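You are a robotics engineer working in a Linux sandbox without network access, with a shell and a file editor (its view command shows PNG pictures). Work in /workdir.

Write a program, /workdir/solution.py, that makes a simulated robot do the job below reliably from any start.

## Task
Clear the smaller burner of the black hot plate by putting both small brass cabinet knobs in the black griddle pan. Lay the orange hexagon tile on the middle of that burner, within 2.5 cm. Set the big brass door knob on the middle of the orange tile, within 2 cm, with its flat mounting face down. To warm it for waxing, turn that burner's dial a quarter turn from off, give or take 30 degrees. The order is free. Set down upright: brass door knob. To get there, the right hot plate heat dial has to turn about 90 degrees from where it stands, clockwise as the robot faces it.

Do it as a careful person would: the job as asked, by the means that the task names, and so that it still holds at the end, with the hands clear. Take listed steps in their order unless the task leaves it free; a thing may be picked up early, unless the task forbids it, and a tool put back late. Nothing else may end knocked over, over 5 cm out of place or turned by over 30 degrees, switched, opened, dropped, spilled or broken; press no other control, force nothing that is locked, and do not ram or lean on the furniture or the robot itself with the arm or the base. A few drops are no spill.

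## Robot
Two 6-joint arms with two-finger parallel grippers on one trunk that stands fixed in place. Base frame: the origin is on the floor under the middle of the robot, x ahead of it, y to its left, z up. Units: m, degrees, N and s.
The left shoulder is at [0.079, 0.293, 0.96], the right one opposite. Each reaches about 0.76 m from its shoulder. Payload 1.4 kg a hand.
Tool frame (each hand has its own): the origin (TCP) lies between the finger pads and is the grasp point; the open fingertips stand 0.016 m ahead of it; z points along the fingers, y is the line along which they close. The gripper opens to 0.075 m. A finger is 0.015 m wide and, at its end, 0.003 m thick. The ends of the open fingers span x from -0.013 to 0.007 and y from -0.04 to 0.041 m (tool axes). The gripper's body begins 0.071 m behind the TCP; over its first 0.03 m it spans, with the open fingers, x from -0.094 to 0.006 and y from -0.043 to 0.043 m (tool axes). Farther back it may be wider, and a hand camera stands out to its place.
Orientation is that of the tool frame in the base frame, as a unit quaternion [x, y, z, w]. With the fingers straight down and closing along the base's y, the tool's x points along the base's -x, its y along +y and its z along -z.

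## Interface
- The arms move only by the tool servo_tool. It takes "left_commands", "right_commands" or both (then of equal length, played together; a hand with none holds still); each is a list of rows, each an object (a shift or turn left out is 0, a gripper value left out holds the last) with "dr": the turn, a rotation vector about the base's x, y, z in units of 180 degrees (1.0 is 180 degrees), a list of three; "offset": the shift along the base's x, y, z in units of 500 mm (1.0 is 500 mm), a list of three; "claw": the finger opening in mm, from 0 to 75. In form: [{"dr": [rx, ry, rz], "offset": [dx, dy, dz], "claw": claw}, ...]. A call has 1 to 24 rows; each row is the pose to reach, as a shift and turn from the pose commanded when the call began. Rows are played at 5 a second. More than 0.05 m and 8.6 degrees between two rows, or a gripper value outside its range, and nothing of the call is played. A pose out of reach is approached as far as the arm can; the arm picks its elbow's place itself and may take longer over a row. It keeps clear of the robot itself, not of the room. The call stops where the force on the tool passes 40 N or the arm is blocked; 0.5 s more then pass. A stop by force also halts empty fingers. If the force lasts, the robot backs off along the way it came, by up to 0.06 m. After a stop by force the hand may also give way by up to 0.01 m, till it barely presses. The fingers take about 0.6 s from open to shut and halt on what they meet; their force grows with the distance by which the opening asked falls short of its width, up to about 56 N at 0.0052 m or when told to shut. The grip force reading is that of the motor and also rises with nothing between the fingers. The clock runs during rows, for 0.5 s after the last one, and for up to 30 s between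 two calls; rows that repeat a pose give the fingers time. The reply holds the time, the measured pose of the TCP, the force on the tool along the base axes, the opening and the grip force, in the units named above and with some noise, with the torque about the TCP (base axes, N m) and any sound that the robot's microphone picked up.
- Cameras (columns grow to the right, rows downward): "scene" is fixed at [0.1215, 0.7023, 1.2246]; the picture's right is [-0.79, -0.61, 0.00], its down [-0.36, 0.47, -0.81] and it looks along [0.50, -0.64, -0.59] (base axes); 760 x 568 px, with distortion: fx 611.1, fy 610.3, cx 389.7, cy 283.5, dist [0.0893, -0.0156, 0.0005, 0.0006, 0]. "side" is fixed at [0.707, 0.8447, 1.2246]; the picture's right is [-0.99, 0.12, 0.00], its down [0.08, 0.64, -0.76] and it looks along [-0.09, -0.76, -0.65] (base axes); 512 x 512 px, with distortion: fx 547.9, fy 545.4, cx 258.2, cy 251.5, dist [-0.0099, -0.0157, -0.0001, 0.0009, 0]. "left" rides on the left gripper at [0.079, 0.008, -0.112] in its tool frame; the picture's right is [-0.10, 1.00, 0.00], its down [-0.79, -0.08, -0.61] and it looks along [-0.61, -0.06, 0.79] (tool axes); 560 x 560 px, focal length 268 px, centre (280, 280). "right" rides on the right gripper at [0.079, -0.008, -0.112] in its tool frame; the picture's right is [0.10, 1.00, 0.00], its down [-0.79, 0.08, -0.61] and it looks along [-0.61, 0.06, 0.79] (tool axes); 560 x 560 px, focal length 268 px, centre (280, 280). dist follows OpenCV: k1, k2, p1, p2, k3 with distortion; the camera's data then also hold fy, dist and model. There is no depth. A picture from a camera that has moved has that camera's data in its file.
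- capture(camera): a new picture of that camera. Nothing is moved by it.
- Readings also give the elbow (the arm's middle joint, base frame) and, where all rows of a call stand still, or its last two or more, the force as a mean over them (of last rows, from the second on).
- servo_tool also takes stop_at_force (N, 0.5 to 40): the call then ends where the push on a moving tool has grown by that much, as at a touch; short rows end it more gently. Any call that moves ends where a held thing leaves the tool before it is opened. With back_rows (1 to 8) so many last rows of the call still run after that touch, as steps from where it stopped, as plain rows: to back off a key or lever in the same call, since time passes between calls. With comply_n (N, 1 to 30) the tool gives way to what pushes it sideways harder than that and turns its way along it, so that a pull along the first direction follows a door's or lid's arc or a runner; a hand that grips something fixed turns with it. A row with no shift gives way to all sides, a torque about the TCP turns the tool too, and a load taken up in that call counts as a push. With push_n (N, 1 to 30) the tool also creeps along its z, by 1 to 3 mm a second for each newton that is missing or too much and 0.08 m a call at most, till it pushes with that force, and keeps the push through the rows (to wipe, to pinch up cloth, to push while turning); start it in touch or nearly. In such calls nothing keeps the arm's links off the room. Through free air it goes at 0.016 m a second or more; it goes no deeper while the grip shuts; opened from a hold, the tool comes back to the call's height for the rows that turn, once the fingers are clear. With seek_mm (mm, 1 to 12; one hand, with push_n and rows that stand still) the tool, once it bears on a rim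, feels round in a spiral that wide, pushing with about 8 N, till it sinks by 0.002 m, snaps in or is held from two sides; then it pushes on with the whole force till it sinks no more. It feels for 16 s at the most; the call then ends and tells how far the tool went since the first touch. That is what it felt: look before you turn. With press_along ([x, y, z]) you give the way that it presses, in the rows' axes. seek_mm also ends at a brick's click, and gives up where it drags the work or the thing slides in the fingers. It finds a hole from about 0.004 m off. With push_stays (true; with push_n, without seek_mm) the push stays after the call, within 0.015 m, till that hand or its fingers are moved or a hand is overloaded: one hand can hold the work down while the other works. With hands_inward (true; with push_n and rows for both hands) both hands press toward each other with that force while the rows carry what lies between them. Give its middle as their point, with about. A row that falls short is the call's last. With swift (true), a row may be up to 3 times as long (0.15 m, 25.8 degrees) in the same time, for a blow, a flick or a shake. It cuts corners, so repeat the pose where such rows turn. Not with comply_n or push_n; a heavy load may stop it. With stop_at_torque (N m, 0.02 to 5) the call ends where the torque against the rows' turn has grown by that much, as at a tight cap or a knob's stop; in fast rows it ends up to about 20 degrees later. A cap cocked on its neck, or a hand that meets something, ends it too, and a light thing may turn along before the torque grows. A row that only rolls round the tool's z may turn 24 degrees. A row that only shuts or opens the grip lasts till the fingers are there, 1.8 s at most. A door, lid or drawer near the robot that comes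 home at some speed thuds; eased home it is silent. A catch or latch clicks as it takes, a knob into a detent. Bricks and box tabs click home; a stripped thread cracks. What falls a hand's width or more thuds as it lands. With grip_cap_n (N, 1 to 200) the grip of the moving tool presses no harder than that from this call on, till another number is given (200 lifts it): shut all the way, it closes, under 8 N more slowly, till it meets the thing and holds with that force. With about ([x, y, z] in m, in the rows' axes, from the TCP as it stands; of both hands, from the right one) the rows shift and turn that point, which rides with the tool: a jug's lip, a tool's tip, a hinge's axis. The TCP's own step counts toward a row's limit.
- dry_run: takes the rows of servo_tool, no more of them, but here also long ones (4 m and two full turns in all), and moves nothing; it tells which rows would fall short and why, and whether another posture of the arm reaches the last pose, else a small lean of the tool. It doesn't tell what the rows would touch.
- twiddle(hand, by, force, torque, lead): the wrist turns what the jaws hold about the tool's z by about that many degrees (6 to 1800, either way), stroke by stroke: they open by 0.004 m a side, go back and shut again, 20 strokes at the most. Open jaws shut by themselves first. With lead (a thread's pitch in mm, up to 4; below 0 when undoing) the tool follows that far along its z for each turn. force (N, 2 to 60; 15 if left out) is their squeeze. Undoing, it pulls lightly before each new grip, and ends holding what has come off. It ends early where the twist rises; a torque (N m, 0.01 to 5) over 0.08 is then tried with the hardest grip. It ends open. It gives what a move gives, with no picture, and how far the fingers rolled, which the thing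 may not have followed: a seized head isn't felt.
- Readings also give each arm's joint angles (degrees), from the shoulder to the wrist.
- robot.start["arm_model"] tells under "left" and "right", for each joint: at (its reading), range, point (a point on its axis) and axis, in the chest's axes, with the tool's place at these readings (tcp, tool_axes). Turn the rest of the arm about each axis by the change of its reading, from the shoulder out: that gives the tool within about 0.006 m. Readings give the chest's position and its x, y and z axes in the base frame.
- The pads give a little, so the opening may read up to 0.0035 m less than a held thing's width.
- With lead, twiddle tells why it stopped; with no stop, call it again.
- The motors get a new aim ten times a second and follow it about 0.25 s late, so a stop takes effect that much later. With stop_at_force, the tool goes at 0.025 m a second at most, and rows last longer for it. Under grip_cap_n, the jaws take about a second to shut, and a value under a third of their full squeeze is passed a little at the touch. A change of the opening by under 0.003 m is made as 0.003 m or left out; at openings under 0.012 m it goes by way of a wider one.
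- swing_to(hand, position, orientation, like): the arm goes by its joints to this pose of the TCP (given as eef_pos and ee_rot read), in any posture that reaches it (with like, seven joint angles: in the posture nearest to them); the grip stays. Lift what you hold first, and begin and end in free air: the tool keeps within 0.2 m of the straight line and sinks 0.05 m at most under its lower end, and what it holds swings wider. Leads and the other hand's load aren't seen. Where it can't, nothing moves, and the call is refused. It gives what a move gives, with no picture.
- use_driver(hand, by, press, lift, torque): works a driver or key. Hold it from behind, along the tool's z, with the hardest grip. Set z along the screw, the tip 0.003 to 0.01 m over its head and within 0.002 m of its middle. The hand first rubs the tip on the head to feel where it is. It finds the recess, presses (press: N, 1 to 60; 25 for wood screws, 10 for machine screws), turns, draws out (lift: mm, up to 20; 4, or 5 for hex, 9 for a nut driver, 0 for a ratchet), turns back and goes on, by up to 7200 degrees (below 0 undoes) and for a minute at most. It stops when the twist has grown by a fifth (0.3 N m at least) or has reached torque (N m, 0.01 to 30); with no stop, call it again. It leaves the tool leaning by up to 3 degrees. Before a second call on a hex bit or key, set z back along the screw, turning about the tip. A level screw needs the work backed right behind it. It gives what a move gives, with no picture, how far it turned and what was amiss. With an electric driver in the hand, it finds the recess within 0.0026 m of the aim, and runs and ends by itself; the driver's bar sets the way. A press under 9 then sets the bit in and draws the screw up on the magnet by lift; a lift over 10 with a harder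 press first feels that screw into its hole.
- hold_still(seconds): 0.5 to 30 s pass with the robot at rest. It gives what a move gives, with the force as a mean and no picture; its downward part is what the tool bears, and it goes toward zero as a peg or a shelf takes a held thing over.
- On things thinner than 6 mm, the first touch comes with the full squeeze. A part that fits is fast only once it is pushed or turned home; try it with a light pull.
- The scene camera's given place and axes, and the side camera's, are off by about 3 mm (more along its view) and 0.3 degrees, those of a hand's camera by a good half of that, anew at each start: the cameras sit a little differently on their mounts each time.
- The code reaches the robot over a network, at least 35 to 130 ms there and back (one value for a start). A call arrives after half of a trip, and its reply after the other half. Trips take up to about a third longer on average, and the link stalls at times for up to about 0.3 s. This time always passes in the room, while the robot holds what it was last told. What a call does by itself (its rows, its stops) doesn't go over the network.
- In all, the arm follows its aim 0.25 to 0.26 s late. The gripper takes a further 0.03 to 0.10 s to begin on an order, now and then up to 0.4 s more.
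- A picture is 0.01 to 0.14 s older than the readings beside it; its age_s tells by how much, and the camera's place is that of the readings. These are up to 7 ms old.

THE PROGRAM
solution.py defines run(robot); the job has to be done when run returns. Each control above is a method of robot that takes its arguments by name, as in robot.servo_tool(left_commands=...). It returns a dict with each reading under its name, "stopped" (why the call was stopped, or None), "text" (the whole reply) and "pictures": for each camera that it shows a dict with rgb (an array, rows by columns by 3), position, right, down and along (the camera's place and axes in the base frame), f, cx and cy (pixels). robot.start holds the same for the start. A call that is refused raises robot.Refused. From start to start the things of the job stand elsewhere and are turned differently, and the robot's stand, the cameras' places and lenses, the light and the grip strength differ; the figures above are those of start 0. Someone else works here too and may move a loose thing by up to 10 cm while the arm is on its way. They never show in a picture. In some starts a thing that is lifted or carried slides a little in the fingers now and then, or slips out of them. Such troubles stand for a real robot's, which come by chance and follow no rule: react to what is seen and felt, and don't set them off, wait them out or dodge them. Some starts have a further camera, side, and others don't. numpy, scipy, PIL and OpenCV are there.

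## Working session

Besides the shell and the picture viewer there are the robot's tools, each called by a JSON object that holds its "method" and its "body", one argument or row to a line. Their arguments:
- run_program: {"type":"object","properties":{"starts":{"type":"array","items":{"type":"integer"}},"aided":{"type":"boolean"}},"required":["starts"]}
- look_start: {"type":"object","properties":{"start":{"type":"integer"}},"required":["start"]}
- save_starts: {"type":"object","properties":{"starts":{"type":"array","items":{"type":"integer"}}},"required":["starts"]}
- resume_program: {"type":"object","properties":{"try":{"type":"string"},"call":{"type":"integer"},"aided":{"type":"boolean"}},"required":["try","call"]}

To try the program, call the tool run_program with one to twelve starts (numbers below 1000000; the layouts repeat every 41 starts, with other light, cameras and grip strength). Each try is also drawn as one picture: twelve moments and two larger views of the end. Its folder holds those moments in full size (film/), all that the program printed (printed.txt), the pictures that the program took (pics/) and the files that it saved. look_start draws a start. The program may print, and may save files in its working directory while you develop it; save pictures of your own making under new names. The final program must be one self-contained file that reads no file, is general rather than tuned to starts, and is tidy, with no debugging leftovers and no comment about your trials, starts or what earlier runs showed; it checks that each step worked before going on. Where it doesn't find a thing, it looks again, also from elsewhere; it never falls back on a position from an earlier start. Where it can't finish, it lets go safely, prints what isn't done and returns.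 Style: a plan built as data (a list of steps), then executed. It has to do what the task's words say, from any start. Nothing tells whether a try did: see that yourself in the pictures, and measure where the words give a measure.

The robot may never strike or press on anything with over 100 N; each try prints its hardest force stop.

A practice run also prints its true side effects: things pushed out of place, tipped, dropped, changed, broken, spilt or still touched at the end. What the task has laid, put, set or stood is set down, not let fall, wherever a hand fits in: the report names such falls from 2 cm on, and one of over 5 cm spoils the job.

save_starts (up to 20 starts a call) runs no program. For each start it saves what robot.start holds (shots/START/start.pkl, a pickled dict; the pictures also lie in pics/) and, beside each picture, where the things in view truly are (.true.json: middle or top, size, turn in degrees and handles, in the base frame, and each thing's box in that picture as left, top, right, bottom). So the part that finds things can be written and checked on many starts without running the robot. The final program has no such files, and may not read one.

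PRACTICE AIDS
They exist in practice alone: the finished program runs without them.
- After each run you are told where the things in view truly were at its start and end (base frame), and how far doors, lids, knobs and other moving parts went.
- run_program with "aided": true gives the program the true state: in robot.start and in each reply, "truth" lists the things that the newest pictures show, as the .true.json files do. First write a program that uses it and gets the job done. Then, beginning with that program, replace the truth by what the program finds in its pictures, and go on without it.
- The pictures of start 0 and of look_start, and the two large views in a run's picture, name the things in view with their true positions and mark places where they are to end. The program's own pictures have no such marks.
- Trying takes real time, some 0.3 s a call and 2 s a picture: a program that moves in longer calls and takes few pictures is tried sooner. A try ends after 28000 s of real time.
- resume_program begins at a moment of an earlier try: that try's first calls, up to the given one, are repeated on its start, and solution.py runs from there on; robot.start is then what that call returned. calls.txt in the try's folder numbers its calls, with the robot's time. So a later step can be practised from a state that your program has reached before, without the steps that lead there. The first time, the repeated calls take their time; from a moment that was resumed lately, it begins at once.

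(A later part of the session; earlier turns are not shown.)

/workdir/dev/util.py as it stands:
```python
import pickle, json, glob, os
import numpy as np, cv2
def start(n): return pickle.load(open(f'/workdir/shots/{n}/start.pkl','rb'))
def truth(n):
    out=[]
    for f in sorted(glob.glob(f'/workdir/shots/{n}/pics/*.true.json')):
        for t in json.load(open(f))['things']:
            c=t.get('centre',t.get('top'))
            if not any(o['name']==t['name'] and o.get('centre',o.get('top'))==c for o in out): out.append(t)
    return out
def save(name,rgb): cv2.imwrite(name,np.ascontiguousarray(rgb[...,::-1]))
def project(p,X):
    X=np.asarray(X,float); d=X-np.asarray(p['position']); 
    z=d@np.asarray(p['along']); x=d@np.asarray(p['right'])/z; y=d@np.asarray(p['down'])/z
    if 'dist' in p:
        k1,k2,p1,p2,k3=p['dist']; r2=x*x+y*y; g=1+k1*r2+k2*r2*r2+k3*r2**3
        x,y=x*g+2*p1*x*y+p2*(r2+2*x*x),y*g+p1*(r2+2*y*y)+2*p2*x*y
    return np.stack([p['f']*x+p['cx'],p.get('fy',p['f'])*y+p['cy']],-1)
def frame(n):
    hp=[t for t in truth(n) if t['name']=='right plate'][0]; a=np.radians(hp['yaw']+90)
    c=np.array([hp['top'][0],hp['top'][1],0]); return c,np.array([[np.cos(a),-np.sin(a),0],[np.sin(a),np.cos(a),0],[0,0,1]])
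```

```bash
cd /workdir/dev; cat p6.py p7.py; cat ld.py t11.py
```

```text
# ---------------------------------------------------------------- the loose things

BOX_HALF, BOX_HEIGHT, BOX_BAND = (0.045, 0.03), 0.05, 0.013
TILE_CORNER, TILE_FLAT, TILE_THICKNESS = 0.045, 0.039, 0.007


def lathe(*profile):
    """Convex pieces of a round thing, from (radius, height) pairs."""
    return np.array([np.r_[circle(*low), circle(*high)] for low, high in zip(profile, profile[1:])])


@dataclass(eq=False)
class Thing:
    """A loose thing: how it looks, and its middle and axes as last seen."""
    name: str
    colour: str
    pieces: np.ndarray
    middle: np.ndarray = None
    axes: np.ndarray = None

    def __post_init__(self):
        self.radius, self.height = self.pieces[..., 0].max(), self.pieces[..., 2].max()
        self.pieces = self.pieces - self.height / 2 * Z

    def rise(self, axes):
        """How high the middle is above what the thing rests on."""
        return self.height / 2 if abs(axes[2, 2]) > 0.7 else self.radius

    def base(self):
        return self.middle - self.rise(self.axes) * Z

    def solid(self):
        radius = self.radius if abs(self.axes[2, 2]) > 0.7 else np.hypot(self.radius, self.height / 2)
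        return Solid(self.middle, (radius,), self.middle[2] + self.rise(self.axes))

    def overlap(self, view, middle, axes):
        """Of the pixels that it would fill in that pose: the evidence for it, those of its colour, those in sight."""
        pixels = view.pixels(middle + self.pieces @ axes.T)
        low = np.maximum(pixels.min((0, 1)) - 2, 0).astype(int)
        high = np.minimum(pixels.max((0, 1)) + 3, view.size).astype(int)
        if pixels.min() < -9e3 or np.any(high <= low):
            return np.zeros(3)
        mask = np.zeros((high - low)[::-1], np.uint8)
        for piece in (pixels - low) * 16:
            cv2.fillConvexPoly(mask, cv2.convexHull(piece.astype(np.int32)), 255, cv2.LINE_AA, 4)
        window = np.s_[low[1]:high[1], low[0]:high[0]]
        colour, plain = view.colours[self.colour][window] * mask / 255, view.plain[window] * (mask / 255)
        return np.array([colour.sum() - 0.4 * plain.sum(), colour.sum(), colour.sum() + plain.sum()])

    def fit(self, views, pose_of, units):
        """The pose pose_of(values), for values near 0, in which it shows best, and the evidence for that pose."""
        def evidence(values):
            return sum(self.overlap(view, *pose_of(values))[0] for view in views)

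        values = np.zeros(len(units))
        best = evidence(values)
        for size in (8, 4, 2, 1, 0.5):
            for _ in range(4):
                trials = values + size * np.r_[np.diag(units), -np.diag(units)]
                scores = [evidence(trial) for trial in trials]
                if max(scores) <= best:
                    break
                values, best = trials[np.argmax(scores)], max(scores)
        return pose_of(values), best

    def fit_resting(self, views, middle, axes):
        """The same for a thing that may only have slid and turned on its support."""
        units = [0.001, 0.001] if self.colour == "brass" and abs(axes[2, 2]) > 0.7 else [0.001, 0.001, 2.0]
        return self.fit(views, lambda values: (middle + [*values[:2], 0], turn(2, sum(values[2:])) @ axes), units)

    def share(self, views, middle, axes):
        """Which share of it, as far as it is in sight, shows its colour."""
        _, coloured, seen = sum(self.overlap(view, middle, axes) for view in views)
        return coloured / (seen + 25)

    def erase(self, view):
        """Take the thing out of a picture's colour maps, so that it is not found twice."""
        mask = np.zeros_like(view.free)
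        for piece in view.pixels(self.middle + self.pieces @ self.axes.T):
            if piece.min() > -9e3:
                cv2.fillConvexPoly(mask, cv2.convexHull(piece.astype(np.int32)), 1)
        kept = 1 - cv2.dilate(mask, np.ones((7, 7), np.uint8))
        view.colours[self.colour] *= kept
        view.plain *= kept


def make_things():
    knob = lathe((0.0125, 0), (0.015, 0.0045), (0.006, 0.0125), (0.005, 0.021), (0.009, 0.025))
    return [Thing("tile", "orange", np.r_[circle(TILE_CORNER, 0, 6), circle(TILE_CORNER, TILE_THICKNESS, 6)][None]),
            Thing("door knob", "brass", lathe((0.031, 0), (0.031, 0.005), (0.012, 0.012), (0.011, 0.03), (0.024, 0.041),
                                              (0.027, 0.05), (0.016, 0.064))),
            Thing("first cabinet knob", "brass", knob), Thing("second cabinet knob", "brass", knob)]


def support(solids, points):
    """The height of the highest solid under points."""
    return np.max([np.where(solid.rim_distance(points) < 0, solid.top, -1) for solid in solids], axis=0)


def find(thing, views, solids, heights=()):
    """Search pictures for a thing that rests on one of the solids or at one of the heights. Returns its pose."""
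    places = []
    for view in views:
        count, _, stats, centres = cv2.connectedComponentsWithStats(np.uint8(view.colours[thing.colour] > 0.5))
        for centre in centres[1:][stats[1:, cv2.CC_STAT_AREA] > 12]:
            for top in {solid.top for solid in solids} | set(heights):
                place = view.at_height(centre, top + thing.height / 2)
                under = support(solids, place)
                if under == top or top in heights and 0 < under < top:
                    places.append(place)
    places.sort(key=lambda place: -sum(thing.overlap(view, place, np.eye(3))[0] for view in views))
    distinct = [place for index, place in enumerate(places)
                if all(np.linalg.norm(place - other) > 0.008 for other in places[:index])]
    fits = [thing.fit_resting(views, place, np.eye(3)) for place in distinct[:4]]
    if fits:
        pose, _ = max(fits, key=lambda fit: fit[1])
        return pose, thing.share(views, *pose)
    return None, 0


# ---------------------------------------------------------------- choosing poses

BLOCKED = 25.0
FINGERTIP = 0.016
PARKED = np.array([0.0, -8.0, 108.0, 66.0, 0.0, 0.0])
DIAL_AXIS = np.array([0.977, 0.0, -0.21])
DIAL_FOOT = np.array([-0.138, 0.0, 0.0375])
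DIAL_WIDTH = 0.034


@dataclass
class Move:
    """Tool poses that one arm is to pass in their order, and how hard that is for it."""
    arm: Arm
    tcps: np.ndarray
    axes: np.ndarray
    opening: float
    cost: float
    index: int = 0

    def pose(self, index):
        return self.tcps[index], self.axes[index]


@dataclass
class Grasp:
    """How a round thing is taken. Each hold: a point of the tool (x, z), its height over the thing's middle, a cost."""
    opening: float
    weight: float
    holds: tuple


KNOB_GRASP = Grasp(0.05, 0.4, ((-0.003, 0.006, 0.0045, 0), (-0.005, 0.011, 0.0065, 1.5), (-0.007, 0.014, 0.0085, 5)))
DOOR_KNOB_GRASP = Grasp(0.075, 2.4, ((-0.005, 0.003, 0.014, 0), (-0.005, 0.009, 0.018, 1.5), (-0.007, 0.012, 0.023, 5)))


def pinch(room):
    """A cost that sets in where the room (1 is ample) gets short, and rises steeply where there is none."""
    return np.maximum(1 - room, 0) ** 2 + 50 * np.maximum(-room, 0)


def strain(arm, tcps, axes, opening, solids):
    """How hard each row of poses is for an arm: little reach to spare, joints near their ends, little clearance."""
    joints, stretch = inverse(arm.side, tcps, np.broadcast_to(axes, tcps.shape + (3,)))
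    low, high = joints - arm.offset - JOINT_LOW, JOINT_HIGH - joints + arm.offset
    low[..., 2] = np.inf
    cost = pinch((stretch.min(-1) - 0.001) / 0.008) + pinch(np.minimum(low, high).min((-1, -2)) / 5)
    near = cost < BLOCKED
    cost[near] += pinch(clearance(arm.side, joints[near], hand_balls(opening), solids).min(-1) / 0.003)
    return cost


def easiest(arms, tcps, axes, opening, solids, costs, what):
    """The easiest among rows of poses, for any of the arms."""
    moves = []
    for arm in arms:
        totals = costs + strain(arm, tcps, axes, opening, solids)
        best = totals.argmin()
        moves.append(Move(arm, tcps[best], np.broadcast_to(axes[best], tcps[best].shape + (3,)), opening, totals[best], best))
    move = min(moves, key=lambda move: move.cost)
    if move.cost > BLOCKED:
        raise Trouble(f"no arm can {what}")
    return move


def bearing(arm, points):
    return heading_of(points - arm_base(arm.side))


def plan_lookout(arm, point, solids, aside=0.0):
    """A pose from which the hand's camera looks down on a point, past the fingers."""
    turned, pitch, distance = grid(np.arange(-60, 61, 15), np.arange(60, 101, 10), np.arange(0.24, 0.61, 0.04)).T
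    axes = attitude(bearing(arm, point) + turned, pitch)
    tcps = point - np.einsum("nij,nj->ni", axes, [0.079, 0, -0.112] + distance[:, None] * [-0.74, 0, 0.67])
    costs = ((turned - aside) / 30) ** 2 + ((pitch - 95) / 25) ** 2 + ((distance - 0.32) / 0.1) ** 2
    grown = [Solid(solid.centre, np.add(solid.half, 0.04), solid.top + 0.06, solid.heading) for solid in solids]
    return easiest([arm], tcps[:, None], axes[:, None], 0.075, grown, costs, "look there")


def plan_park(arm, point, solids):
    """A drawn-in pose, as far to the arm's own side as there is room, with the camera facing a point."""
    outward = np.arange(-30, 21, 5)
    tcps, _ = forward(arm.side, PARKED + SIDES[arm.side] * outward[:, None] * np.eye(6)[0])
    axes = attitude(np.clip(heading_of(point - tcps), -50, 50), 90)
    grown = [Solid(solid.centre, np.add(solid.half, 0.02), solid.top + 0.02, solid.heading) for solid in solids]
    return easiest([arm], tcps[:, None], axes[:, None], 0.075, grown, (20 - outward) / 20, "get out of the way")


def plan_carry(arms, grasp, start, goals, stops, solids):
    """Moves to take a round thing whose middle is at start and to put it at one of the goals.

    Where no arm reaches both, it goes to one of the stops from which an arm can take it on.
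    Each move's poses: where the hand looks, where it lines up, where it holds the thing.
    """
    places = np.r_[[start], goals, stops]
    pitch, hold = grid(np.arange(28, 81, 4), range(len(grasp.holds))).T
    holds = np.array(grasp.holds)[hold.astype(int)]
    turned = np.arange(-60, 61, 15)
    options = []
    for arm in arms:
        axes = attitude(bearing(arm, places)[:, None, None] + turned, pitch[:, None])
        grip = places[:, None, None] + holds[:, None, 2:3] * Z - holds[:, None, :1] * axes[..., 0] - holds[:, None, 1:2] * axes[..., 2]
        lined_up = grip - 0.035 * axes[..., 2] + 0.005 * Z
        tcps = np.stack([lined_up + 0.06 * Z, lined_up, grip], -2)
        costs = strain(arm, tcps, axes[..., None, :, :], grasp.opening, solids) + (turned / 70) ** 2
        costs += (holds[:, 3] + ((pitch - 55) / 30) ** 2)[:, None] / 2
        options.append((tcps, axes, costs))
    ease = np.array([costs.min(-1) for *_, costs in options])
    hops = (ease[:, :, None] + ease[:, None]).min((0, 3))
    onward = hops[1:, 1:1 + len(goals)].min(1) + 6
    onward[:len(goals)] = np.arange(len(goals)) * 0.02
    end = 1 + np.argmin(hops[0, 1:] + onward)
    if hops[0, end] > 2 * BLOCKED or onward[end - 1] > 2 * BLOCKED:
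        raise Trouble("no arm can carry it there")
    side, style = np.unravel_index((ease[:, 0] + ease[:, end]).argmin(), ease[:, 0].shape)
    tcps, axes, costs = options[side]
    moves = []
    for place in (0, end):
        best = place, style, costs[place, style].argmin()
        moves.append(Move(arms[side], tcps[best], np.array([axes[best]] * 3), grasp.opening, costs[best]))
    return *moves, places[end]


def tile_sides(axes):
    """The outward normals of the tile's sides as fingers meet them: they point where its corners show."""
    return circle(1, count=6) @ axes.T


def tile_corners(axes):
    return circle(TILE_CORNER, count=6) @ (axes @ turn(2, 30)).T


def tile_entry(tile, points, way):
    """How far points have to go along a level way till they meet the tile's outline (infinite if they miss it)."""
    sides = tile_sides(tile.axes)
    gaps, closing = (points - tile.middle) @ sides.T - TILE_FLAT, -(way @ sides.T)
    closing = np.where(np.abs(closing) < 1e-6, 1e-6, closing)
    entry = np.where(closing > 0, gaps / closing, -np.inf).max(-1)
    return np.where(entry < np.where(closing < 0, gaps / closing, np.inf).min(-1), entry, np.inf)


def plan_push(arms, tile, through, way, distance, headings, opening, depth, solids):
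    """A move that slides the tile by a distance, with the fingertips that deep under its top, on a line through a point.

    Its poses: where the hand looks, just above the start, the start, the end, backed off, lifted.
    """
    heading, pitch = grid(headings, np.arange(35, 86, 5)).T
    axes = attitude(heading, pitch)
    edge = [(x, FINGERTIP) for x in np.linspace(-0.013, 0.007, 8)] + [(0.007, z) for z in np.linspace(-0.008, 0.014, 12)]
    tips = np.array([(x, side * (opening / 2 + y), z) for x, z in edge for y in (0, 0.003) for side in (1, -1)])
    tips = tips @ np.swapaxes(axes, 1, 2)
    top = tile.middle[2] + TILE_THICKNESS / 2
    low = tips[..., 2] < tips[..., 2].min(1, keepdims=True) + depth
    tcps = through - 0.1 * way - (tips * low[..., None]).sum(1) / low.sum(1)[:, None]
    tcps[:, 2] = top - depth - tips[..., 2].min(1)
    travel = np.where(low, tile_entry(tile, tcps[:, None] + tips, way), np.inf).min(1)
    if not np.isfinite(travel).all():
        raise Trouble("the fingers would miss the tile")
    ahead = np.array([-0.011, -0.011, -0.011, distance + 0.002, distance - 0.016, distance - 0.016])
    above = np.array([0.075, 0.022, 0, 0, 0, 0.04])
    tcps = (tcps + travel[:, None] * way)[:, None] + ahead[:, None] * way + above[:, None] * Z
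    return easiest(arms, tcps, axes[:, None], opening, solids, ((pitch - 70) / 25) ** 2, "push the tile")


def upper_side(axes):
    """The way from the lower finger to the upper one, for a hand that is rolled on its side."""
    return axes[..., 1] * np.sign(axes[..., 2:, 1])


def plan_scoop(arms, tile, inward, overhang, solids):
    """A move that slips one finger under the overhanging tile and tilts it up on its far edge, ready to be pinched.

    Its poses: where the hand looks, before the tile, under it, at the pinch.
    """
    turned, pitch, roll = grid(np.arange(-45, 46, 7.5), np.arange(18, 60, 3), [-90, 90]).T
    heading, slope = heading_of(inward) + turned, np.tan(np.radians(pitch))
    axes, way = attitude(heading, pitch, roll), level(heading)
    corners = tile_corners(tile.axes)
    beyond = np.maximum(-corners @ inward - (-corners @ inward).max() + 0.008, 0)
    aim = tile.middle + beyond @ corners / beyond.sum() + 0.012 * inward - TILE_THICKNESS / 2 * Z
    near = aim + tile_entry(tile, aim, way)[:, None] * way
    edge = (tile.middle + corners) @ inward
    room = (edge.min() + overhang - near @ inward - 0.009 * np.abs(np.sin(np.radians(turned)))) / (way @ inward)
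    reach = (room - 0.003 - 0.002 * slope) / (1 + 0.7 * slope ** 2)
    length = ((tile.middle + corners - near[:, None]) * way[:, None]).sum(-1).max(1)
    along, up, opening = axes[..., 2], upper_side(axes), 0.06
    middle_line = 0.003 * axes[..., 0] - FINGERTIP * along
    under = near + reach[:, None] * way - (reach * slope + 0.004)[:, None] * Z + middle_line + opening / 2 * up
    depth = reach * np.hypot(1, slope)
    pinched = near + length[:, None] * way + (depth + 0.003 - length)[:, None] * along + middle_line + TILE_THICKNESS / 2 * up
    before = under - (reach + 0.012)[:, None] * way
    costs = ((pitch - 18) / 14) ** 2 + (np.maximum(0.022 - depth, 0) / 0.005) ** 2 + (turned / 50) ** 2
    return easiest(arms, np.stack([before + 0.06 * Z, before, under, pinched], 1), axes[:, None], opening, solids, costs,
                   "get under the tile")


def plan_lay(arm, middle, axes_in_hand, goal, solids):
    """A move that lays the pinched tile (its pose in tool axes) with its lower face's middle at the goal, or near it.

    Its poses: above the place, with the far edge down, with the lower finger down, drawn out, lifted.
    """
    roll = 90 * np.sign(arm.pose()[1][2, 1])
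    short, turned, pitch = grid(np.arange(0, 0.051, 0.005), np.arange(-45, 46, 7.5), np.arange(22, 52, 3)).T
    heading = bearing(arm, goal) + turned
    axes, way = attitude(heading, pitch, roll), level(heading)
    along, up, opening = axes[..., 2], upper_side(axes), 0.036
    far = tile_corners(axes_in_hand)[:, 2].max()
    pivot = goal - short[:, None] * level(bearing(arm, goal)) + far * way
    touching = pivot - far * along + TILE_THICKNESS / 2 * up - axes @ middle
    lever = far + middle[2] - FINGERTIP
    lowered = touching + lever * (along - way) + (opening - TILE_THICKNESS) / 2 * up
    lowered[:, 2] += 0.002 + 0.003 * up[:, 2]
    out = lowered - (2 * far - lever + 0.01) * way
    costs = ((pitch - 32) / 10) ** 2 + (turned / 60) ** 2 + short / 0.006
    tcps = np.stack([touching + 0.025 * Z, touching, lowered, out, out + 0.06 * Z], 1)
    return easiest([arm], tcps, axes[:, None], opening, solids, costs, "lay the tile on the burner")


def plan_turn(arms, foot, heading, angle, solids):
    """A move that turns the dial clockwise by the angle or a part of it, with the fingers slanted to its axis.

    Its poses: where the hand looks, lined up, twelve along the stroke, drawn back. Also returns the stroke.
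    """
    first, slant, part = grid(np.arange(-100, 41, 10), np.arange(0, 43, 7), [1, 0.5]).T
    axis = turn(2, heading) @ DIAL_AXIS
    rolls = first[:, None] + part[:, None] * angle * np.r_[0, 0, np.linspace(0, 1, 12), 1]
    facing = attitude(heading, -np.degrees(np.arcsin(axis[2])))
    axes = facing @ turn(2, rolls) @ turn(1, slant)[:, None]
    hold = np.array([-0.004, 0, 0.011])
    depth = (FINGERTIP - hold[2]) * np.cos(np.radians(slant)) + (0.013 + hold[0]) * np.sin(np.radians(slant))
    back = depth[:, None] + np.r_[0.045, 0.03, np.zeros(12), 0.035]
    tcps = foot - back[..., None] * axis - axes @ hold + np.r_[0.06, np.zeros(14)][:, None] * Z
    move = easiest(arms, tcps, axes, 0.05, solids, (slant / 25) ** 2 + 8 * (1 - part), "turn the dial")
    return move, angle * part[move.index]
import glob,os
exec(''.join(open(f'/workdir/dev/p{k}.py').read() for k in range(1,10) if os.path.exists(f'/workdir/dev/p{k}.py')))
from util import start,truth,frame,save
import time,sys
np.set_printoptions(precision=1,suppress=True,linewidth=220)
class Fake:
    def __init__(s,n,side=True):
        s.start=start(n)
        if not side: s.start['pictures'].pop('side',0)
    def capture(s,camera): return s.start
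def show(site,v,k=1.0,extra=None):
    im=cv2.resize((255*(v.rgb/255.)**.6*(.6+.4*v.free[...,None])).astype(np.uint8),None,fx=k,fy=k,interpolation=cv2.INTER_CUBIC)
    P=site.tracer([v])(v,site.values[None])[0,:,:2]
    for u in P[v.sample(v.free,P)>0]: cv2.circle(im,tuple(((u+.5)*k).astype(int)),1,(0,255,0),-1)
    if extra is not None:
        for u in v.pixels(extra): cv2.circle(im,tuple(((u+.5)*k).astype(int)),1,(255,0,255),-1)
    return im[::-1,::-1] if v.camera in SIDES else im
def mont(ims,cols,h=400,name='c1.png'):
    ims=[cv2.resize(i,(int(i.shape[1]*h/i.shape[0]),h),interpolation=cv2.INTER_AREA) for i in ims]
    rows=[np.hstack(ims[i:i+cols]) for i in range(0,len(ims),cols)]; W=max(r.shape[1] for r in rows)
    save(name,np.vstack([np.pad(r,((0,0),(0,W-r.shape[1]),(0,0))) for r in rows]))
from ld import *
np.set_printoptions(precision=3,suppress=True,linewidth=220)
def desc(m,k=-1):
    R=m.axes[k]; return '%s c%.1f h%d p%d'%(m.arm.side[0].upper(),m.cost,round(heading_of(R[:,2])),round(-np.degrees(np.arcsin(R[2,2]))))
def tr(f):
    try: return f()
    except Trouble as e: return 'XXXX'
for n in eval(sys.argv[1]):
    r=Fake(n); arms={s:Arm(r,s) for s in SIDES}; A=list(arms.values()); S=Site(r,arms); c,R=frame(n); h=heading_of(R[:,0]); t0=time.time()
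    S.values[:9]=[*c[:2],.44,h,*(c+R@[-.02,.24,0])[:2],*(c+R@[-.2396,-.415,0])[:2],h]
    so=S.solids(); so['box']=Solid(S.point([-.14,-.235,0]),BOX_HALF,.49,h); tile,door,k1,k2=make_things(); T=truth(n)
    for t in (tile,door,k1,k2): t.axes=np.eye(3)
    tile.middle=S.point([-.14,-.235,.0535]); tile.axes=turn(2,h+30); door.middle=np.array([t['centre'] for t in T if 'door' in t['name']][0])
    k1.middle=S.point([-.05,.015,.0875]); k2.middle=S.point([.01,.035,.0875]); out=[]
    SO=lambda *th:list(so.values())+[t.solid() for t in th]
    def spots(th,others):
        P=S.point(grid(np.arange(-.225,.06,.02),np.arange(-.165,.14,.02),[0])); sl=SO(*others); top=support(sl,P)
        ok=(support(sl,P[:,None]+circle(th.radius+.003))==top[:,None]).all(1)&np.isin(top,[so[k].top for k in('counter','plate','burner')])
        P[:,2]=top+th.height/2; P=P[ok]; return P[::len(P)//20+1]
    def carry(th,g,goals,others):
        o=''
        for _ in range(3):
            try: a,b,p=plan_carry(A,g,th.middle,goals,spots(th,others),SO(*others))
            except Trouble: return o+'XXXX'
            th.middle=p; o+=desc(a)+'>c%.1f'%b.cost
            if np.linalg.norm(goals-p,axis=1).min()<1e-6: return o
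            o+=' via'+str(S.local(p))+' '
    G=S.pose('pan')[:3]+(PAN_FLOOR+.0125)*Z+np.r_[circle(.03,0,6),circle(.065,0,12)]
    out+=[carry(k1,KNOB_GRASP,G,[tile,door,k2])]; out+=[carry(k2,KNOB_GRASP,G[flat_distance(G,k1.middle)>.045],[tile,door,k1])]
    f=level(h)
    out+=['hook',tr(lambda:desc(plan_push(A,tile,tile.middle,-f,.03,[h],.07,.014,SO(door))))]
    tile.middle=tile.middle-.03*f
    def sc():
        m=plan_scoop(A,tile,f,.03,SO(door)); a=m.arm; a.pose=lambda:m.pose(-1)
        o=desc(m)+' r%d'%np.sign(m.axes[0][2,1])
        try: l=plan_lay(a,np.array([0,0,.036]),turn(0,90),S.point(BURNER_TOP*Z),SO(door))
        except Trouble: return o+' lay XXXX'
        return o+' lay '+desc(l)+' s%d'%(l.index//130*5)
    out+=['scoop',tr(sc)]
    tile.middle=S.point([0,0,.0785])
    out+=['door',carry(door,DOOR_KNOB_GRASP,tile.middle[None]+.0355*Z,[tile,k1,k2])]
    def dl():
        m,s=plan_turn(A,S.point(DIAL_FOOT),h,90,SO(door,tile)); return desc(m,2)+' %d'%s
    out+=['dial',tr(dl)]
    print(n,c[:2],'|'.join(out),tr(lambda:[round(plan_park(a,c,SO()).cost,1).item() for a in A]),'%.0fs'%(time.time()-t0),flush=True)
```

```bash
cd /workdir/dev; cat e7.py; echo ------; cat eh.py; echo -----; cat util.py; cat zoom.py; ls ../runs; ls
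```

```text
def run(robot):
    L,a,c=setup(robot); a.swing(PARK*[-1,1,1,1,1,1])
    for k in range(6):
        Ks=sorted([t['centre'] for t in look(KN) if t['centre'][1]<.13])
        if not Ks: break
        K=np.array(Ks[0])-.0125*Z; hold=np.array([-.003,0,.006]); R=attitude(-28,48); p=K+.017*Z-R@hold
        try:
            L.swing(L.solve(p-.04*R[:,2]+.02*Z,R),claws=.05); L.glide(p,R,step=.004); L.settle(p,R); L.grip(0); st(L,'grip'); L.glide(p+.035*Z)
            if L.opening()<.01: continue
            R=attitude(-8,48); p=c+[-.04,.17+.05*len(Ks),.5195+.017]-R@hold
            L.swing(L.solve(p+.03*Z,R)); L.glide(p,R,step=.004); L.settle(p,R); L.grip(.045); L.glide(p-.04*R[:,2]+.03*Z)
        except Trouble as e: print(e); L.glide(L.goal()[0]+[-.05,0,.05])
    L.swing(PARK)
    C=c+[-.14,-.235,.4935]; R=attitude(0,70); p=C+[.034+.007,0,.004]
    a.swing(a.solve(p+.1*Z,R),claws=.070); go(a,p+.03*Z,R,'over'); go(a,p,R,'hook',step=.004); robot.capture(camera='right'); sag=a.sag.copy()
    for k in (1,2,3): go(a,p-X*.036*k/3,R,'pull',step=.002); look(TN,BN)
    a.sag=sag; go(a,p-.02*X,R,'free',step=.003); look(TN); a.glide(p-.02*X+.04*Z); C=np.array(look(TN)[0]['centre']); C[2]=.4935
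    pit=42; f=level(0); R=attitude(0,pit,-90); up=R[:,1]*np.sign(R[2,1]); E=C-.042*f-.0035*Z; w=.055
    p=E+R[:,2]*.004+up*(w/2-.005)
    print(inverse('right',p,R),inverse('right',p-.03*f,R),inverse('right',p-.03*f+.05*Z,R))
    a.swing(a.solve(p+.08*Z-.03*f,R),claws=w); go(a,p-.03*f,R,'before'); go(a,p,R,'in',step=.004); look(TN); robot.capture(camera='right')
    F=E+.084*f; n=10; ps=[]; ws=[]
    for k in range(1,n+1):
        th=pit*k/n; e=F+.084*(-f*np.cos(np.radians(th))+Z*np.sin(np.radians(th))); rest=np.radians(pit-th)
        g=.007/np.cos(rest)+.023*np.tan(rest)+.008; ws.append(g); ps.append(e+R[:,2]*.004+up*g/2)
    a.follow(a.solve(np.array(ps[:5]),R),claws=ws[:5],grip_cap_n=200); st(a,'half'); look(TN); robot.capture(camera='right')
    a.follow(a.solve(np.array(ps[5:]),R),claws=ws[5:],grip_cap_n=200); st(a,'scooped'); look(TN); robot.capture(camera='right')
    a.glide(a.goal()[0]-up*.004,claws=0,grip_cap_n=200); a.grip(0); st(a,'shut'); look(TN)
    a.glide(a.goal()[0]+.06*Z); st(a,'lifted'); t=look(TN)[0]; P,Rt=a.pose(); print('in hand',Rt.T@(t['centre']-P)); robot.capture(camera='right')
    G=c+.515*Z; R=attitude(30,35,-90); pit=35; f=level(30); up=R[:,1]*np.sign(R[2,1])
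    F=G+.042*f; held=F-R[:,2]*(.084-.004)+up*.0035
    a.swing(a.solve(held+.05*Z,R)); go(a,held+.004*Z,R,'down',step=.005); look(TN); robot.capture(camera='side')
    ps=[]; ws=[]; low=np.degrees(np.arcsin((.02*np.sin(np.radians(pit))+.004)/.084))
    for k in range(0,n+1):
        th=pit+(low-pit)*k/n; e=F+.084*(-f*np.cos(np.radians(th))+Z*np.sin(np.radians(th))); rest=np.radians(pit-th)
        g=.007/np.cos(rest)+.023*np.tan(rest)+.012; ws.append(g); ps.append(e+R[:,2]*.004+up*g/2)
    a.follow(a.solve(np.array(ps),R),claws=ws); st(a,'lowered'); look(TN); robot.capture(camera='right')
    a.glide(a.goal()[0]-.032*f+.002*Z,step=.003); st(a,'out'); look(TN); print('goal',G)
    a.glide(a.goal()[0]-.02*f+.06*Z); C=np.array(look(TN)[0]['centre'])
    K=np.array([.579,-.286,.44]); hold=np.array([-.005,0,.003]); R=attitude(2,52); p=K+.046*Z-R@hold
    a.swing(a.solve(p-.05*R[:,2]+.06*Z,R),claws=.075); go(a,p-.05*R[:,2],R,'pre'); robot.capture(camera='right'); go(a,p,R,'at',step=.004); robot.capture(camera='right'); sag=a.sag.copy()
    a.grip(0); st(a,'grip'); a.glide(p+.04*Z,step=.004); st(a,'up'); look(DN); go(a,p+.08*Z,R,'up'); go(a,p+.13*Z,R,'up'); look(DN); robot.capture(camera='right')
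    R=attitude(31,50); p=np.r_[C[:2],.522+.046]-R@hold; print(inverse('right',p,R))
    a.swing(a.solve(p+.04*Z,R)); go(a,p+.004*Z,R,'down',step=.004); look(DN)
    path=a.straight(p,step=.0007); a.follow(path,sags=np.linspace(a.sag,sag,len(path)),learn=False); st(a,'set'); look(DN)
    a.grip(.075); st(a,'open'); a.glide(p-.06*R[:,2]+.01*Z); look(DN,TN)
    a.glide(a.goal()[0]+[-.05,0,.05])
    Ax=X*.977-Z*.21; D=c+[-.138,0,.4785]
    def at(th,back=0):
        R=spin(th*Ax)@attitude(0,12)@turn(1,28); return D-R@[-.001,0,.011]-back*Ax,R
    p,R=at(-30,.04); print(inverse('right',p,R),inverse('right',*at(55)))
    a.swing(a.solve(p+.04*Z,R),claws=.05); go(a,p,R,'pre'); robot.capture(camera='right'); go(a,*at(-30),'at',step=.003); robot.capture(camera='right'); look(RD)
    a.grip(0,30); st(a,'grip'); look(RD); robot.capture(camera='right')
    for t0 in (-30,0,30):
        a.follow([a.solve(*at(t)) for t in np.linspace(t0,t0+30,11)[1:]],learn=False); st(a,'turned'); look(RD); robot.capture(camera='right')
    a.grip(.05); look(RD); a.glide(*at(60,.04)); robot.capture(camera='right'); go(a,*at(0,.04)); robot.capture(camera='right'); look(RD)
------
np.set_printoptions(precision=4,suppress=True,linewidth=200)
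TN='hexagon floor tile'; BN='finish nail box'; DN='brass door knob'; KN='cabinet knob'; RD='right hot plate heat dial'
def setup(robot):
    global look
    A={s:Arm(robot,s) for s in SIDES}; L,Rr=A['left'],A['right']
    Rr.offset=np.array([0.1,-0.25,0.55,-0.23,0.07,-1.21]); L.offset=np.array([.64,1.1,-1.99,2.72,-.05,4.56])
    def look(*names,cam='scene'):
        T=robot.capture(camera=cam)['truth']; o=[t for t in T if t['name'] in names]
        print('    truth',[(t['name'][:9],t['centre'],t.get('yaw'),t.get('tilt',t.get('now'))) for t in o]); return o
    return L,Rr,np.array([.59,.015,0])
def go(a,p,R,tag='',**k):
    a.glide(p,R,**k); e0=p-a.pose()[0]; e=a.settle(p,R)
    print(tag,(e0*1e3).round(1),(e*1e3).round(1),'rot',spin_between(R,a.pose()[1]).round(1),'sag',a.sag.round(1),'w',a.opening())
def st(a,tag): print(tag,'err',((a.pose()[0]-a.goal()[0])*1e3).round(1),'lag',(a.target-a.read_joints()).round(1),'F',a.reading('contact_force'),'w',a.opening(),a.reading('grip_force'))
PARK=np.array([20,5,115,45,0,0.])
-----
import pickle, json, glob, os
import numpy as np, cv2
def start(n): return pickle.load(open(f'/workdir/shots/{n}/start.pkl','rb'))
def truth(n):
    out=[]
    for f in sorted(glob.glob(f'/workdir/shots/{n}/pics/*.true.json')):
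        for t in json.load(open(f))['things']:
            c=t.get('centre',t.get('top'))
            if not any(o['name']==t['name'] and o.get('centre',o.get('top'))==c for o in out): out.append(t)
    return out
def save(name,rgb): cv2.imwrite(name,np.ascontiguousarray(rgb[...,::-1]))
def project(p,X):
    X=np.asarray(X,float); d=X-np.asarray(p['position']); 
    z=d@np.asarray(p['along']); x=d@np.asarray(p['right'])/z; y=d@np.asarray(p['down'])/z
    if 'dist' in p:
        k1,k2,p1,p2,k3=p['dist']; r2=x*x+y*y; g=1+k1*r2+k2*r2*r2+k3*r2**3
        x,y=x*g+2*p1*x*y+p2*(r2+2*x*x),y*g+p1*(r2+2*y*y)+2*p2*x*y
    return np.stack([p['f']*x+p['cx'],p.get('fy',p['f'])*y+p['cy']],-1)
def frame(n):
    hp=[t for t in truth(n) if t['name']=='right plate'][0]; a=np.radians(hp['yaw']+90)
    c=np.array([hp['top'][0],hp['top'][1],0]); return c,np.array([[np.cos(a),-np.sin(a),0],[np.sin(a),np.cos(a),0],[0,0,1]])
import sys,glob,json
from util import *
# zoom.py run x y z radius cols size patterns...
run=sys.argv[1]; P=np.array([float(v) for v in sys.argv[2:5]]); rad=float(sys.argv[5]); cols=int(sys.argv[6]); S=int(sys.argv[7]); o=[]
for k in sys.argv[8:]:
  for f in sorted(glob.glob(f'/workdir/runs/{run}*/pics/{k}*.png')):
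    import os
    j=f[:-4]+'.json'; p=json.load(open(j)); im=cv2.imread(f)
    u=project(p,P); r=rad*p['f']/((P-p['position'])@p['along']); Zm=S/(2*r); M=np.array([[Zm,0,-(u[0]-r)*Zm],[0,Zm,-(u[1]-r)*Zm]])
    im=cv2.warpAffine((255*(im/255.)**.65).astype(np.uint8),M,(S,S),flags=cv2.INTER_CUBIC)
    if 'dist' not in p: im=im[::-1,::-1].copy()
    cv2.putText(im,f.split('/')[-3][4:]+' '+os.path.basename(f)[:-4],(4,16),0,.55,(0,255,255),1); o.append(im)
while len(o)%cols: o.append(o[0]*0)
cv2.imwrite('c1.png',np.vstack([np.hstack(o[i:i+cols]) for i in range(0,len(o),cols)]))
004_start0
005_start10
005_start2
006_start10
007_start10
008_start10
009_start10
010_start10
011_start10
012_start10
013_start10
014_start10
an2.py
an3.py
an4.py
ba.py
c1.png
c2.png
c3.png
c4.png
cal10.pkl
cal2.pkl
crops.py
dim.pkl
e1.py
e2.py
e3.py
e4.py
e5.py
e6.py
e7.py
ef.py
eh.py
kin0.py
ld.py
lib0.py
m0.png
m1.png
m2.png
mont.py
o1.txt
o2.txt
ov.py
p1.py
p2.py
p3.py
p4.py
p5.py
p6.py
p7.py
reach.py
t1.py
t10.py
t11.py
t2.py
t3.py
t4.py
t5.py
t6.py
t7.py
t8.py
t9.py
top.py
tw.py
util.py
zoom.py
```

View /workdir/start0/pics/000_scene.png

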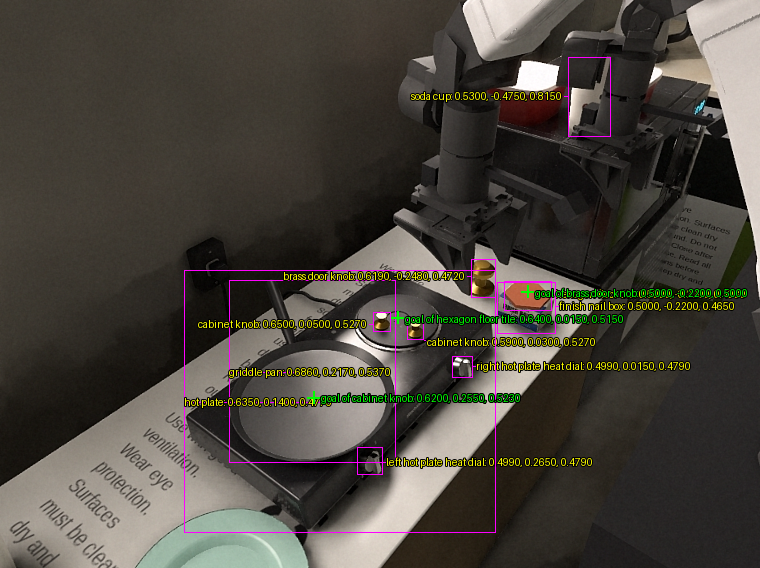

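```bash
cd /workdir/dev; export OMP_NUM_THREADS=1; (python t11.py "[1,12,20,18,21]" > o1.txt & python t11.py "[35,28,36,3,24]" > o2.txt; wait); cat o1.txt o2.txt; python - <<'E'
from util import *
for n in range(41):
    c,R=frame(n); d=[t['centre'] for t in truth(n) if 'door' in t['name']][0]
    print(n,c[:2].round(3),round(np.degrees(np.arctan2(R[1,0],R[0,0]))),((np.array(d)-c)@R)[:2].round(3))
E
```

```text
1 [0.513 0.251] L c0.0 h-10 p60>c0.1|L c0.0 h-2 p56>c0.0|hook|XXXX|scoop|R c0.3 h52 p24 r-1 lay R c7.5 h66 p34 s40|door|L c31.9 h-19 p36>c2.7|dial|L c2.6 h11 p27 90 [0.0, 0.0] 8s
12 [0.59  0.165] L c0.0 h-14 p56>c0.0|L c0.0 h-10 p56>c0.0|hook|R c0.0 h0 p70|scoop|R c0.0 h-7 p18 r-1 lay R c6.2 h56 p34 s35|door|L c3.1 h-36 p36>c2.7|dial|L c2.0 h-22 p41 90 [0.0, 0.0] 9s
20 [0.69  0.065] L c0.1 h-21 p44>c0.1|XXXX|hook|R c0.2 h0 p60|scoop|R c0.2 h-15 p21 r-1 lay XXXX|door|XXXX|dial|L c3.7 h-27 p25 90 [0.0, 0.0] 4s
18 [ 0.64  -0.035] L c0.1 h-31 p44>c0.1|L c4.7 h-27 p32>c2.8|hook|R c0.0 h0 p70|scoop|R c0.4 h-30 p21 r-1 lay R c0.1 h25 p31 s0|door|R c0.1 h17 p44>c0.1|dial|R c0.9 h-15 p28 90 [0.0, 0.0] 7s
21 [ 0.64  -0.035] L c0.1 h-31 p44>c0.1|L c4.7 h-27 p32>c2.8|hook|R c0.0 h0 p70|scoop|R c0.4 h-30 p21 r-1 lay R c0.1 h25 p31 s0|door|R c0.1 h18 p44>c0.1|dial|R c0.9 h-15 p28 90 [0.0, 0.0] 7s
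35 [ 0.64  -0.035] L c0.1 h-31 p44>c0.1|L c4.7 h-27 p32>c2.8|hook|R c0.0 h0 p70|scoop|R c0.4 h-30 p21 r-1 lay R c0.1 h25 p31 s0|door|R c0.1 h-9 p44>c0.1|dial|R c0.9 h-15 p28 90 [0.0, 0.0] 7s
28 [ 0.463 -0.442] R c0.0 h-14 p56>c0.0|R c0.0 h-16 p56>c0.0|hook|R c0.0 h-45 p70|scoop|R c1.3 h-90 p24 r-1 lay R c0.2 h-34 p34 s0|door|R c0.0 h-62 p56>c0.0|dial|R c4.3 h-59 p17 45 [0.0, 0.0] 7s
36 [ 0.534 -0.442] R c0.0 h-12 p52>c0.0|R c0.0 h-14 p52>c0.0|hook|R c0.0 h-45 p70|scoop|R c0.6 h-82 p21 r-1 lay R c0.1 h-24 p31 s0|door|R c0.0 h-41 p56>c0.0|dial|R c0.9 h-66 p18 90 [0.0, 0.0] 6s
3 [0.64  0.115] L c0.0 h-18 p52>c0.0|L c0.0 h-14 p48>c0.0|hook|R c0.0 h0 p70|scoop|R c0.1 h-7 p21 r-1 lay R c7.5 h51 p34 s40|door|R c0.0 h13 p56>c0.0 via[-0.205 -0.085  0.032] L c0.0 h-36 p52>c0.0|dial|L c1.4 h-21 p32 90 [0.0, 0.0] 9s
24 [0.59  0.165] L c0.0 h-14 p56>c0.0|L c0.0 h-10 p56>c0.0|hook|R c0.0 h0 p70|scoop|R c0.0 h-7 p18 r-1 lay R c6.2 h56 p34 s35|door|R c0.0 h22 p56>c0.0 via[-0.205 -0.085  0.032] L c0.0 h-34 p56>c0.0|dial|L c2.0 h-22 p41 90 [0.0, 0.0] 10s
0 [0.64  0.015] 0 [-0.021 -0.263]
1 [0.513 0.251] 45 [-0.01  -0.211]
2 [ 0.59  -0.035] 0 [-0.011 -0.259]
3 [0.64  0.115] 0 [-0.041 -0.293]
4 [ 0.59  -0.035] 0 [-0.041 -0.179]
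5 [0.64  0.015] 0 [-0.032 -0.184]
6 [ 0.64  -0.085] 0 [-0.011 -0.197]
7 [0.64  0.015] 0 [-0.037 -0.24 ]
8 [ 0.59  -0.135] 0 [-0.021 -0.228]
9 [0.54  0.115] 0 [-0.042 -0.291]
10 [0.59  0.015] 0 [-0.011 -0.301]
11 [0.64  0.015] 0 [-0.039 -0.275]
12 [0.59  0.165] 0 [-0.025 -0.228]
13 [0.59  0.065] 0 [-0.04  -0.276]
14 [0.59  0.065] 0 [-0.006 -0.303]
15 [0.59  0.015] 0 [-0.013 -0.235]
16 [ 0.59  -0.035] 0 [-0.036 -0.248]
17 [0.64  0.015] 0 [-0.022 -0.274]
18 [ 0.64  -0.035] 0 [-0.008 -0.246]
19 [0.64  0.015] 0 [-0.032 -0.206]
20 [0.69  0.065] 0 [-0.003 -0.254]
21 [ 0.64  -0.035] 0 [-0.046 -0.235]
22 [ 0.59  -0.035] 0 [-0.025 -0.275]
23 [ 0.64  -0.085] 0 [-0.002 -0.246]
24 [0.59  0.165] 0 [-0.017 -0.254]
25 [0.64  0.115] 0 [-0.017 -0.265]
26 [0.59  0.065] 0 [-0.004 -0.278]
27 [0.64  0.015] 0 [-0.023 -0.228]
28 [ 0.463 -0.442] -45 [ 0.001 -0.3  ]
29 [ 0.59  -0.035] 0 [-0.03  -0.205]
30 [ 0.59  -0.035] 0 [-0.023 -0.202]
31 [ 0.64  -0.085] 0 [-0.037 -0.241]
32 [0.64  0.015] 0 [-0.005 -0.258]
33 [ 0.59  -0.035] 0 [-0.016 -0.266]
34 [ 0.54  -0.085] 0 [-0.009 -0.267]
35 [ 0.64  -0.035] 0 [-0.006 -0.202]
36 [ 0.534 -0.442] -45 [-0.019 -0.207]
37 [ 0.59  -0.035] 0 [-0.031 -0.221]
38 [0.59  0.065] 0 [-0.015 -0.193]
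39 [0.59  0.165] 0 [-0.034 -0.246]
40 [ 0.59  -0.035] 0 [-0.034 -0.28 ]
```

```bash
cd /workdir; cat runs/014_start10/printed.txt | cut -c1-220 | head -120
```

```text
    truth [('cabinet k', [0.54, 0.03, 0.527], 180.0, 0), ('cabinet k', [0.6, 0.05, 0.527], 180.0, 0)]
grip err [ 0.8 -1.2 -0.3] lag [-0.  -0.2  0.6 -0.3 -0.2 -0.2] F [-2.3, 1.0, 2.6] w 0.0274 59.2
    truth [('cabinet k', [0.55, 0.278, 0.532], -161.0, 0), ('cabinet k', [0.6, 0.05, 0.527], 180.0, 0)]
grip err [ 0.1 -0.1  0. ] lag [-0.1 -0.  -0.1  0.1 -0.2 -0. ] F [-0.7, -0.2, 2.1] w 0.0274 58.8
the left arm was stopped: stopped in row 7 (left hand): the held thing left the tool; the commanded pose is now the measured one
    truth [('cabinet k', [0.55, 0.278, 0.532], -161.0, 0), ('cabinet k', [0.596, 0.049, 0.527], 175.0, 0)]
grip err [-1.3  0.9 -0.3] lag [-0.1  0.1 -0.1 -0.5 -0.2 -0.1] F [-2.2, 0.7, 2.7] w 0.027 58.9
    truth [('cabinet k', [0.55, 0.278, 0.532], -161.0, 0), ('cabinet k', [0.552, 0.228, 0.532], -164.0, 0)]
over [ 0.5 -0.8  0.1] [ 0.5 -0.8  0.1] rot [-0.1  0.4 -0.1] sag [-0.2 -0.1  0.5 -0.8 -0.2 -0.3] w 0.0699
hook [-0.5  0.1 -0.5] [-0.5  0.1 -0.5] rot [-0.2  0.1 -0. ] sag [-0.2 -0.1  0.6 -1.  -0.3 -0.4] w 0.0699
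pull [-0.5  0.5  0.3] [-0.5  0.5  0.3] rot [-0.  -0.1  0. ] sag [-0.2 -0.2  0.6 -0.9 -0.3 -0.4] w 0.0699
    truth [('hexagon f', [0.449, -0.221, 0.493], -179.0, 0), ('finish na', [0.45, -0.22, 0.465], 180.0, 0)]
pull [-4.5 -0.2 -1.9] [-0.7 -0.5 -0.8] rot [ 0.1 -0.3  0. ] sag [-0.2 -0.1  0.6 -0.1 -0.3 -0.2] w 0.0699
    truth [('hexagon f', [0.439, -0.22, 0.493], -179.0, 0), ('finish na', [0.45, -0.22, 0.465], 180.0, 0)]
pull [-3.  -0.3 -1.3] [ 1.1 -0.  -0.9] rot [ 0.1 -0.2 -0.2] sag [-0.1 -0.   0.4  0.2 -0.3 -0.3] w 0.0699
    truth [('hexagon f', [0.425, -0.22, 0.493], -179.0, 0), ('finish na', [0.45, -0.22, 0.465], 180.0, 0)]
free [2.2 0.7 0.9] [-0.6  0.7  0.3] rot [-0.1 -0.1 -0.2] sag [-0.2 -0.1  0.6 -1.  -0.3 -0.4] w 0.0699
    truth [('hexagon f', [0.424, -0.22, 0.493], -179.0, 0)]
    truth [('hexagon f', [0.424, -0.22, 0.493], -179.0, 0)]
(array([ 29.8084, 101.4562,  97.1921, -76.3484,  21.6797, -69.026 ]), np.float64(0.17468942158124456)) (array([ 33.6272, 103.2031, 100.989 , -80.7135,  24.3018, -66.0096]), np.float64(0.1876919109136016)) (array([ 33.627
before [-3.1 -1.9 -0.6] [ 0.3  0.2 -0.6] rot [-0.  -0.6 -0.1] sag [-0.4 -0.3  0.4 -0.6 -0.6 -0.1] w 0.0551
in [-2.3 -1.9 -1.8] [ 0.9  0.7 -0.5] rot [-0.2  0.5 -0.1] sag [-0.4 -0.2  0.5 -0.6 -0.8 -0.3] w 0.0551
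    truth [('hexagon f', [0.421, -0.223, 0.493], -173.0, 0)]
half err [-3.  -1.3 -0.1] lag [ 0.1  0.1 -0.7  0.   0.3  0.1] F [-0.6, -0.2, -4.2] w 0.0232 0.3
    truth [('hexagon f', [0.437, -0.225, 0.505], -170.0, 18)]
scooped err [-0.9  0.3 -0.2] lag [ 0.   0.1 -0.2  0.1  0.3 -0.3] F [-1.1, -0.1, -3.7] w 0.0163 0.7
    truth [('hexagon f', [0.452, -0.225, 0.516], -169.0, 36)]
shut err [5.5 0.2 3.7] lag [ 0.2 -0.1  0.4  1.5 -0.4  0.4] F [-0.8, -0.4, 5.3] w 0.0061 58.5
    truth [('hexagon f', [0.457, -0.227, 0.519], -166.0, 36)]
lifted err [-3.3 -2.2 -4.2] lag [ 0.1 -0.3  0.2 -1.   0.1 -0.1] F [0.9, -0.9, -4.7] w 0.0061 59.1
    truth [('hexagon f', [0.447, -0.23, 0.568], -166.0, 41)]
in hand [ 0.0074 -0.0034  0.0534]
down [-1.9 -3.5 -4. ] [-1.7 -1.6 -3.2] rot [ 0.5 -0.4  0.2] sag [-0.2  0.   0.   0.8 -0.4 -0.1] w 0.0061
    truth [('hexagon f', [0.615, 0.018, 0.542], -137.0, 33)]
lowered err [ 0.2 -0.6 -0.6] lag [-0.1  0.2  0.2 -1.  -0.3 -0. ] F [-4.9, -2.9, 7.6] w 0.0285 0.1
    truth [('hexagon f', [0.611, 0.012, 0.518], -136.0, 0)]
out err [ 1.  -0.8 -1.7] lag [ 0.1 -0.6  0.7  0.  -0.1  0.2] F [2.5, 1.6, -4.8] w 0.0285 0.0
    truth [('hexagon f', [0.611, 0.012, 0.518], -136.0, 0)]
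goal [0.59  0.015 0.515]
    truth [('hexagon f', [0.611, 0.012, 0.518], -136.0, 0)]
pre [-0.7  1.  -1. ] [-0.8 -0.2 -1. ] rot [ 0.4 -0.  -0.1] sag [-0.2  0.   0.2 -0.6 -0.3 -0.2] w 0.0749
at [-0.9  0.5 -0.6] [-0.9  0.5 -0.6] rot [ 0.2 -0.  -0.1] sag [-0.2  0.   0.3 -0.6 -0.2 -0.2] w 0.0749
grip err [ 0.9 -0.5  0.6] lag [ 0.2  0.   0.3 -0.4  0.3 -0.1] F [-5.2, 0.6, 7.8] w 0.06 59.7
up err [-15.   -1.3 -13. ] lag [ 0.1 -1.2 -0.1 -1.4  0.1 -0.1] F [2.9, 1.0, -6.4] w 0.06 58.8
    truth [('brass doo', [0.561, -0.287, 0.497], 13.0, 3)]
up [8.5 0.5 7.6] [1.  0.2 0.9] rot [ 0.1  0.5 -0.1] sag [-0.2 -1.1  0.1 -2.1 -0.2 -0.3] w 0.06
up [1.2 0.3 1.1] [ 0.8 -0.   0.2] rot [-0.  -0.  -0.1] sag [-0.2 -1.1  0.  -2.2 -0.2 -0.3] w 0.06
    truth [('brass doo', [0.576, -0.287, 0.6], 13.0, 0)]
(array([ 29.3097, 110.3513,   0.    ,  15.901 ,  -1.0864,  -1.295 ]), np.float64(-0.0029354245592699835))
down [ 1.8  0.  -0.1] [ 0.2 -0.3  0.4] rot [ 0.7 -0.7 -0.1] sag [-0.1 -0.9  0.3 -1.5  0.   0. ] w 0.0597
    truth [('brass doo', [0.609, 0.007, 0.554], 43.0, 1)]
set err [1.5 0.4 1.2] lag [ 0.1 -0.5  1.1 -0.6  0.2  0.1] F [-4.8, -2.4, 4.2] w 0.0597 58.0
    truth [('brass doo', [0.609, 0.007, 0.554], 43.0, 1)]
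open err [1.8 0.3 1.7] lag [ 0.1 -0.4  1.2 -0.6  0.2 -0. ] F [-1.1, 0.0, 1.1] w 0.0749 0.0
    truth [('hexagon f', [0.611, 0.012, 0.518], -136.0, 0), ('brass doo', [0.609, 0.007, 0.554], 43.0, 0)]
(array([ 57.264 , 104.4589,  40.7313,  -0.0881,  51.4205,  26.7737]), np.float64(0.03224988995738809)) (array([ 38.3534, 112.1423,  63.8115, -72.4877,  11.6044,  69.4746]), np.float64(0.07794376824076799))
pre [ 1.9 -1.4  0.6] [0.6 0.  0.2] rot [ 0.  -0.  -0.2] sag [ 0.  -0.3  0.7 -0.9  0.3 -0.2] w 0.0498
at [11.1  1.2 -3. ] [3.8 3.5 2.7] rot [1.2 0.4 1.5] sag [-1.1  1.3 -4.6  0.6 -0.5 -2. ] w 0.0498
    truth [('right hot', [0.449, 0.015, 0.479], None, 210.0)]
grip err [-2.9 -1.7 -2.6] lag [-0.   0.  -0.5 -0.1  0.5 -0.1] F [-2.4, -1.3, 1.8] w 0.0331 29.4
    truth [('right hot', [0.449, 0.015, 0.479], None, 209.6)]
turned err [-3.1  0.9 -2.9] lag [-0.1 -0.3  0.3 -0.5  0.8  1. ] F [0.7, 3.4, -1.5] w 0.0327 28.6
    truth [('right hot', [0.449, 0.015, 0.479], None, 182.1)]
turned err [-3.3  2.9 -3.3] lag [-0.3 -0.4  0.6 -0.6  1.1  1.5] F [-0.3, 3.6, -0.1] w 0.0327 29.1
    truth [('right hot', [0.449, 0.015, 0.479], None, 152.4)]
turned err [-3.4  4.5 -1.6] lag [-0.2 -0.1  0.5 -0.4  1.6  2.1] F [1.7, 4.0, 0.8] w 0.0331 29.5
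    truth [('right hot', [0.448, 0.015, 0.479], None, 122.7)]
    truth [('right hot', [0.448, 0.015, 0.479], None, 122.7)]
 [-5.2 -7.4 -3.8] [-0.  -1.1 -0.4] rot [-0.4  0.5  0. ] sag [-1.1  1.  -3.1  0.8 -0.2 -1.2] w 0.0498
    truth [('right hot', [0.448, 0.015, 0.479], None, 122.7)]
```

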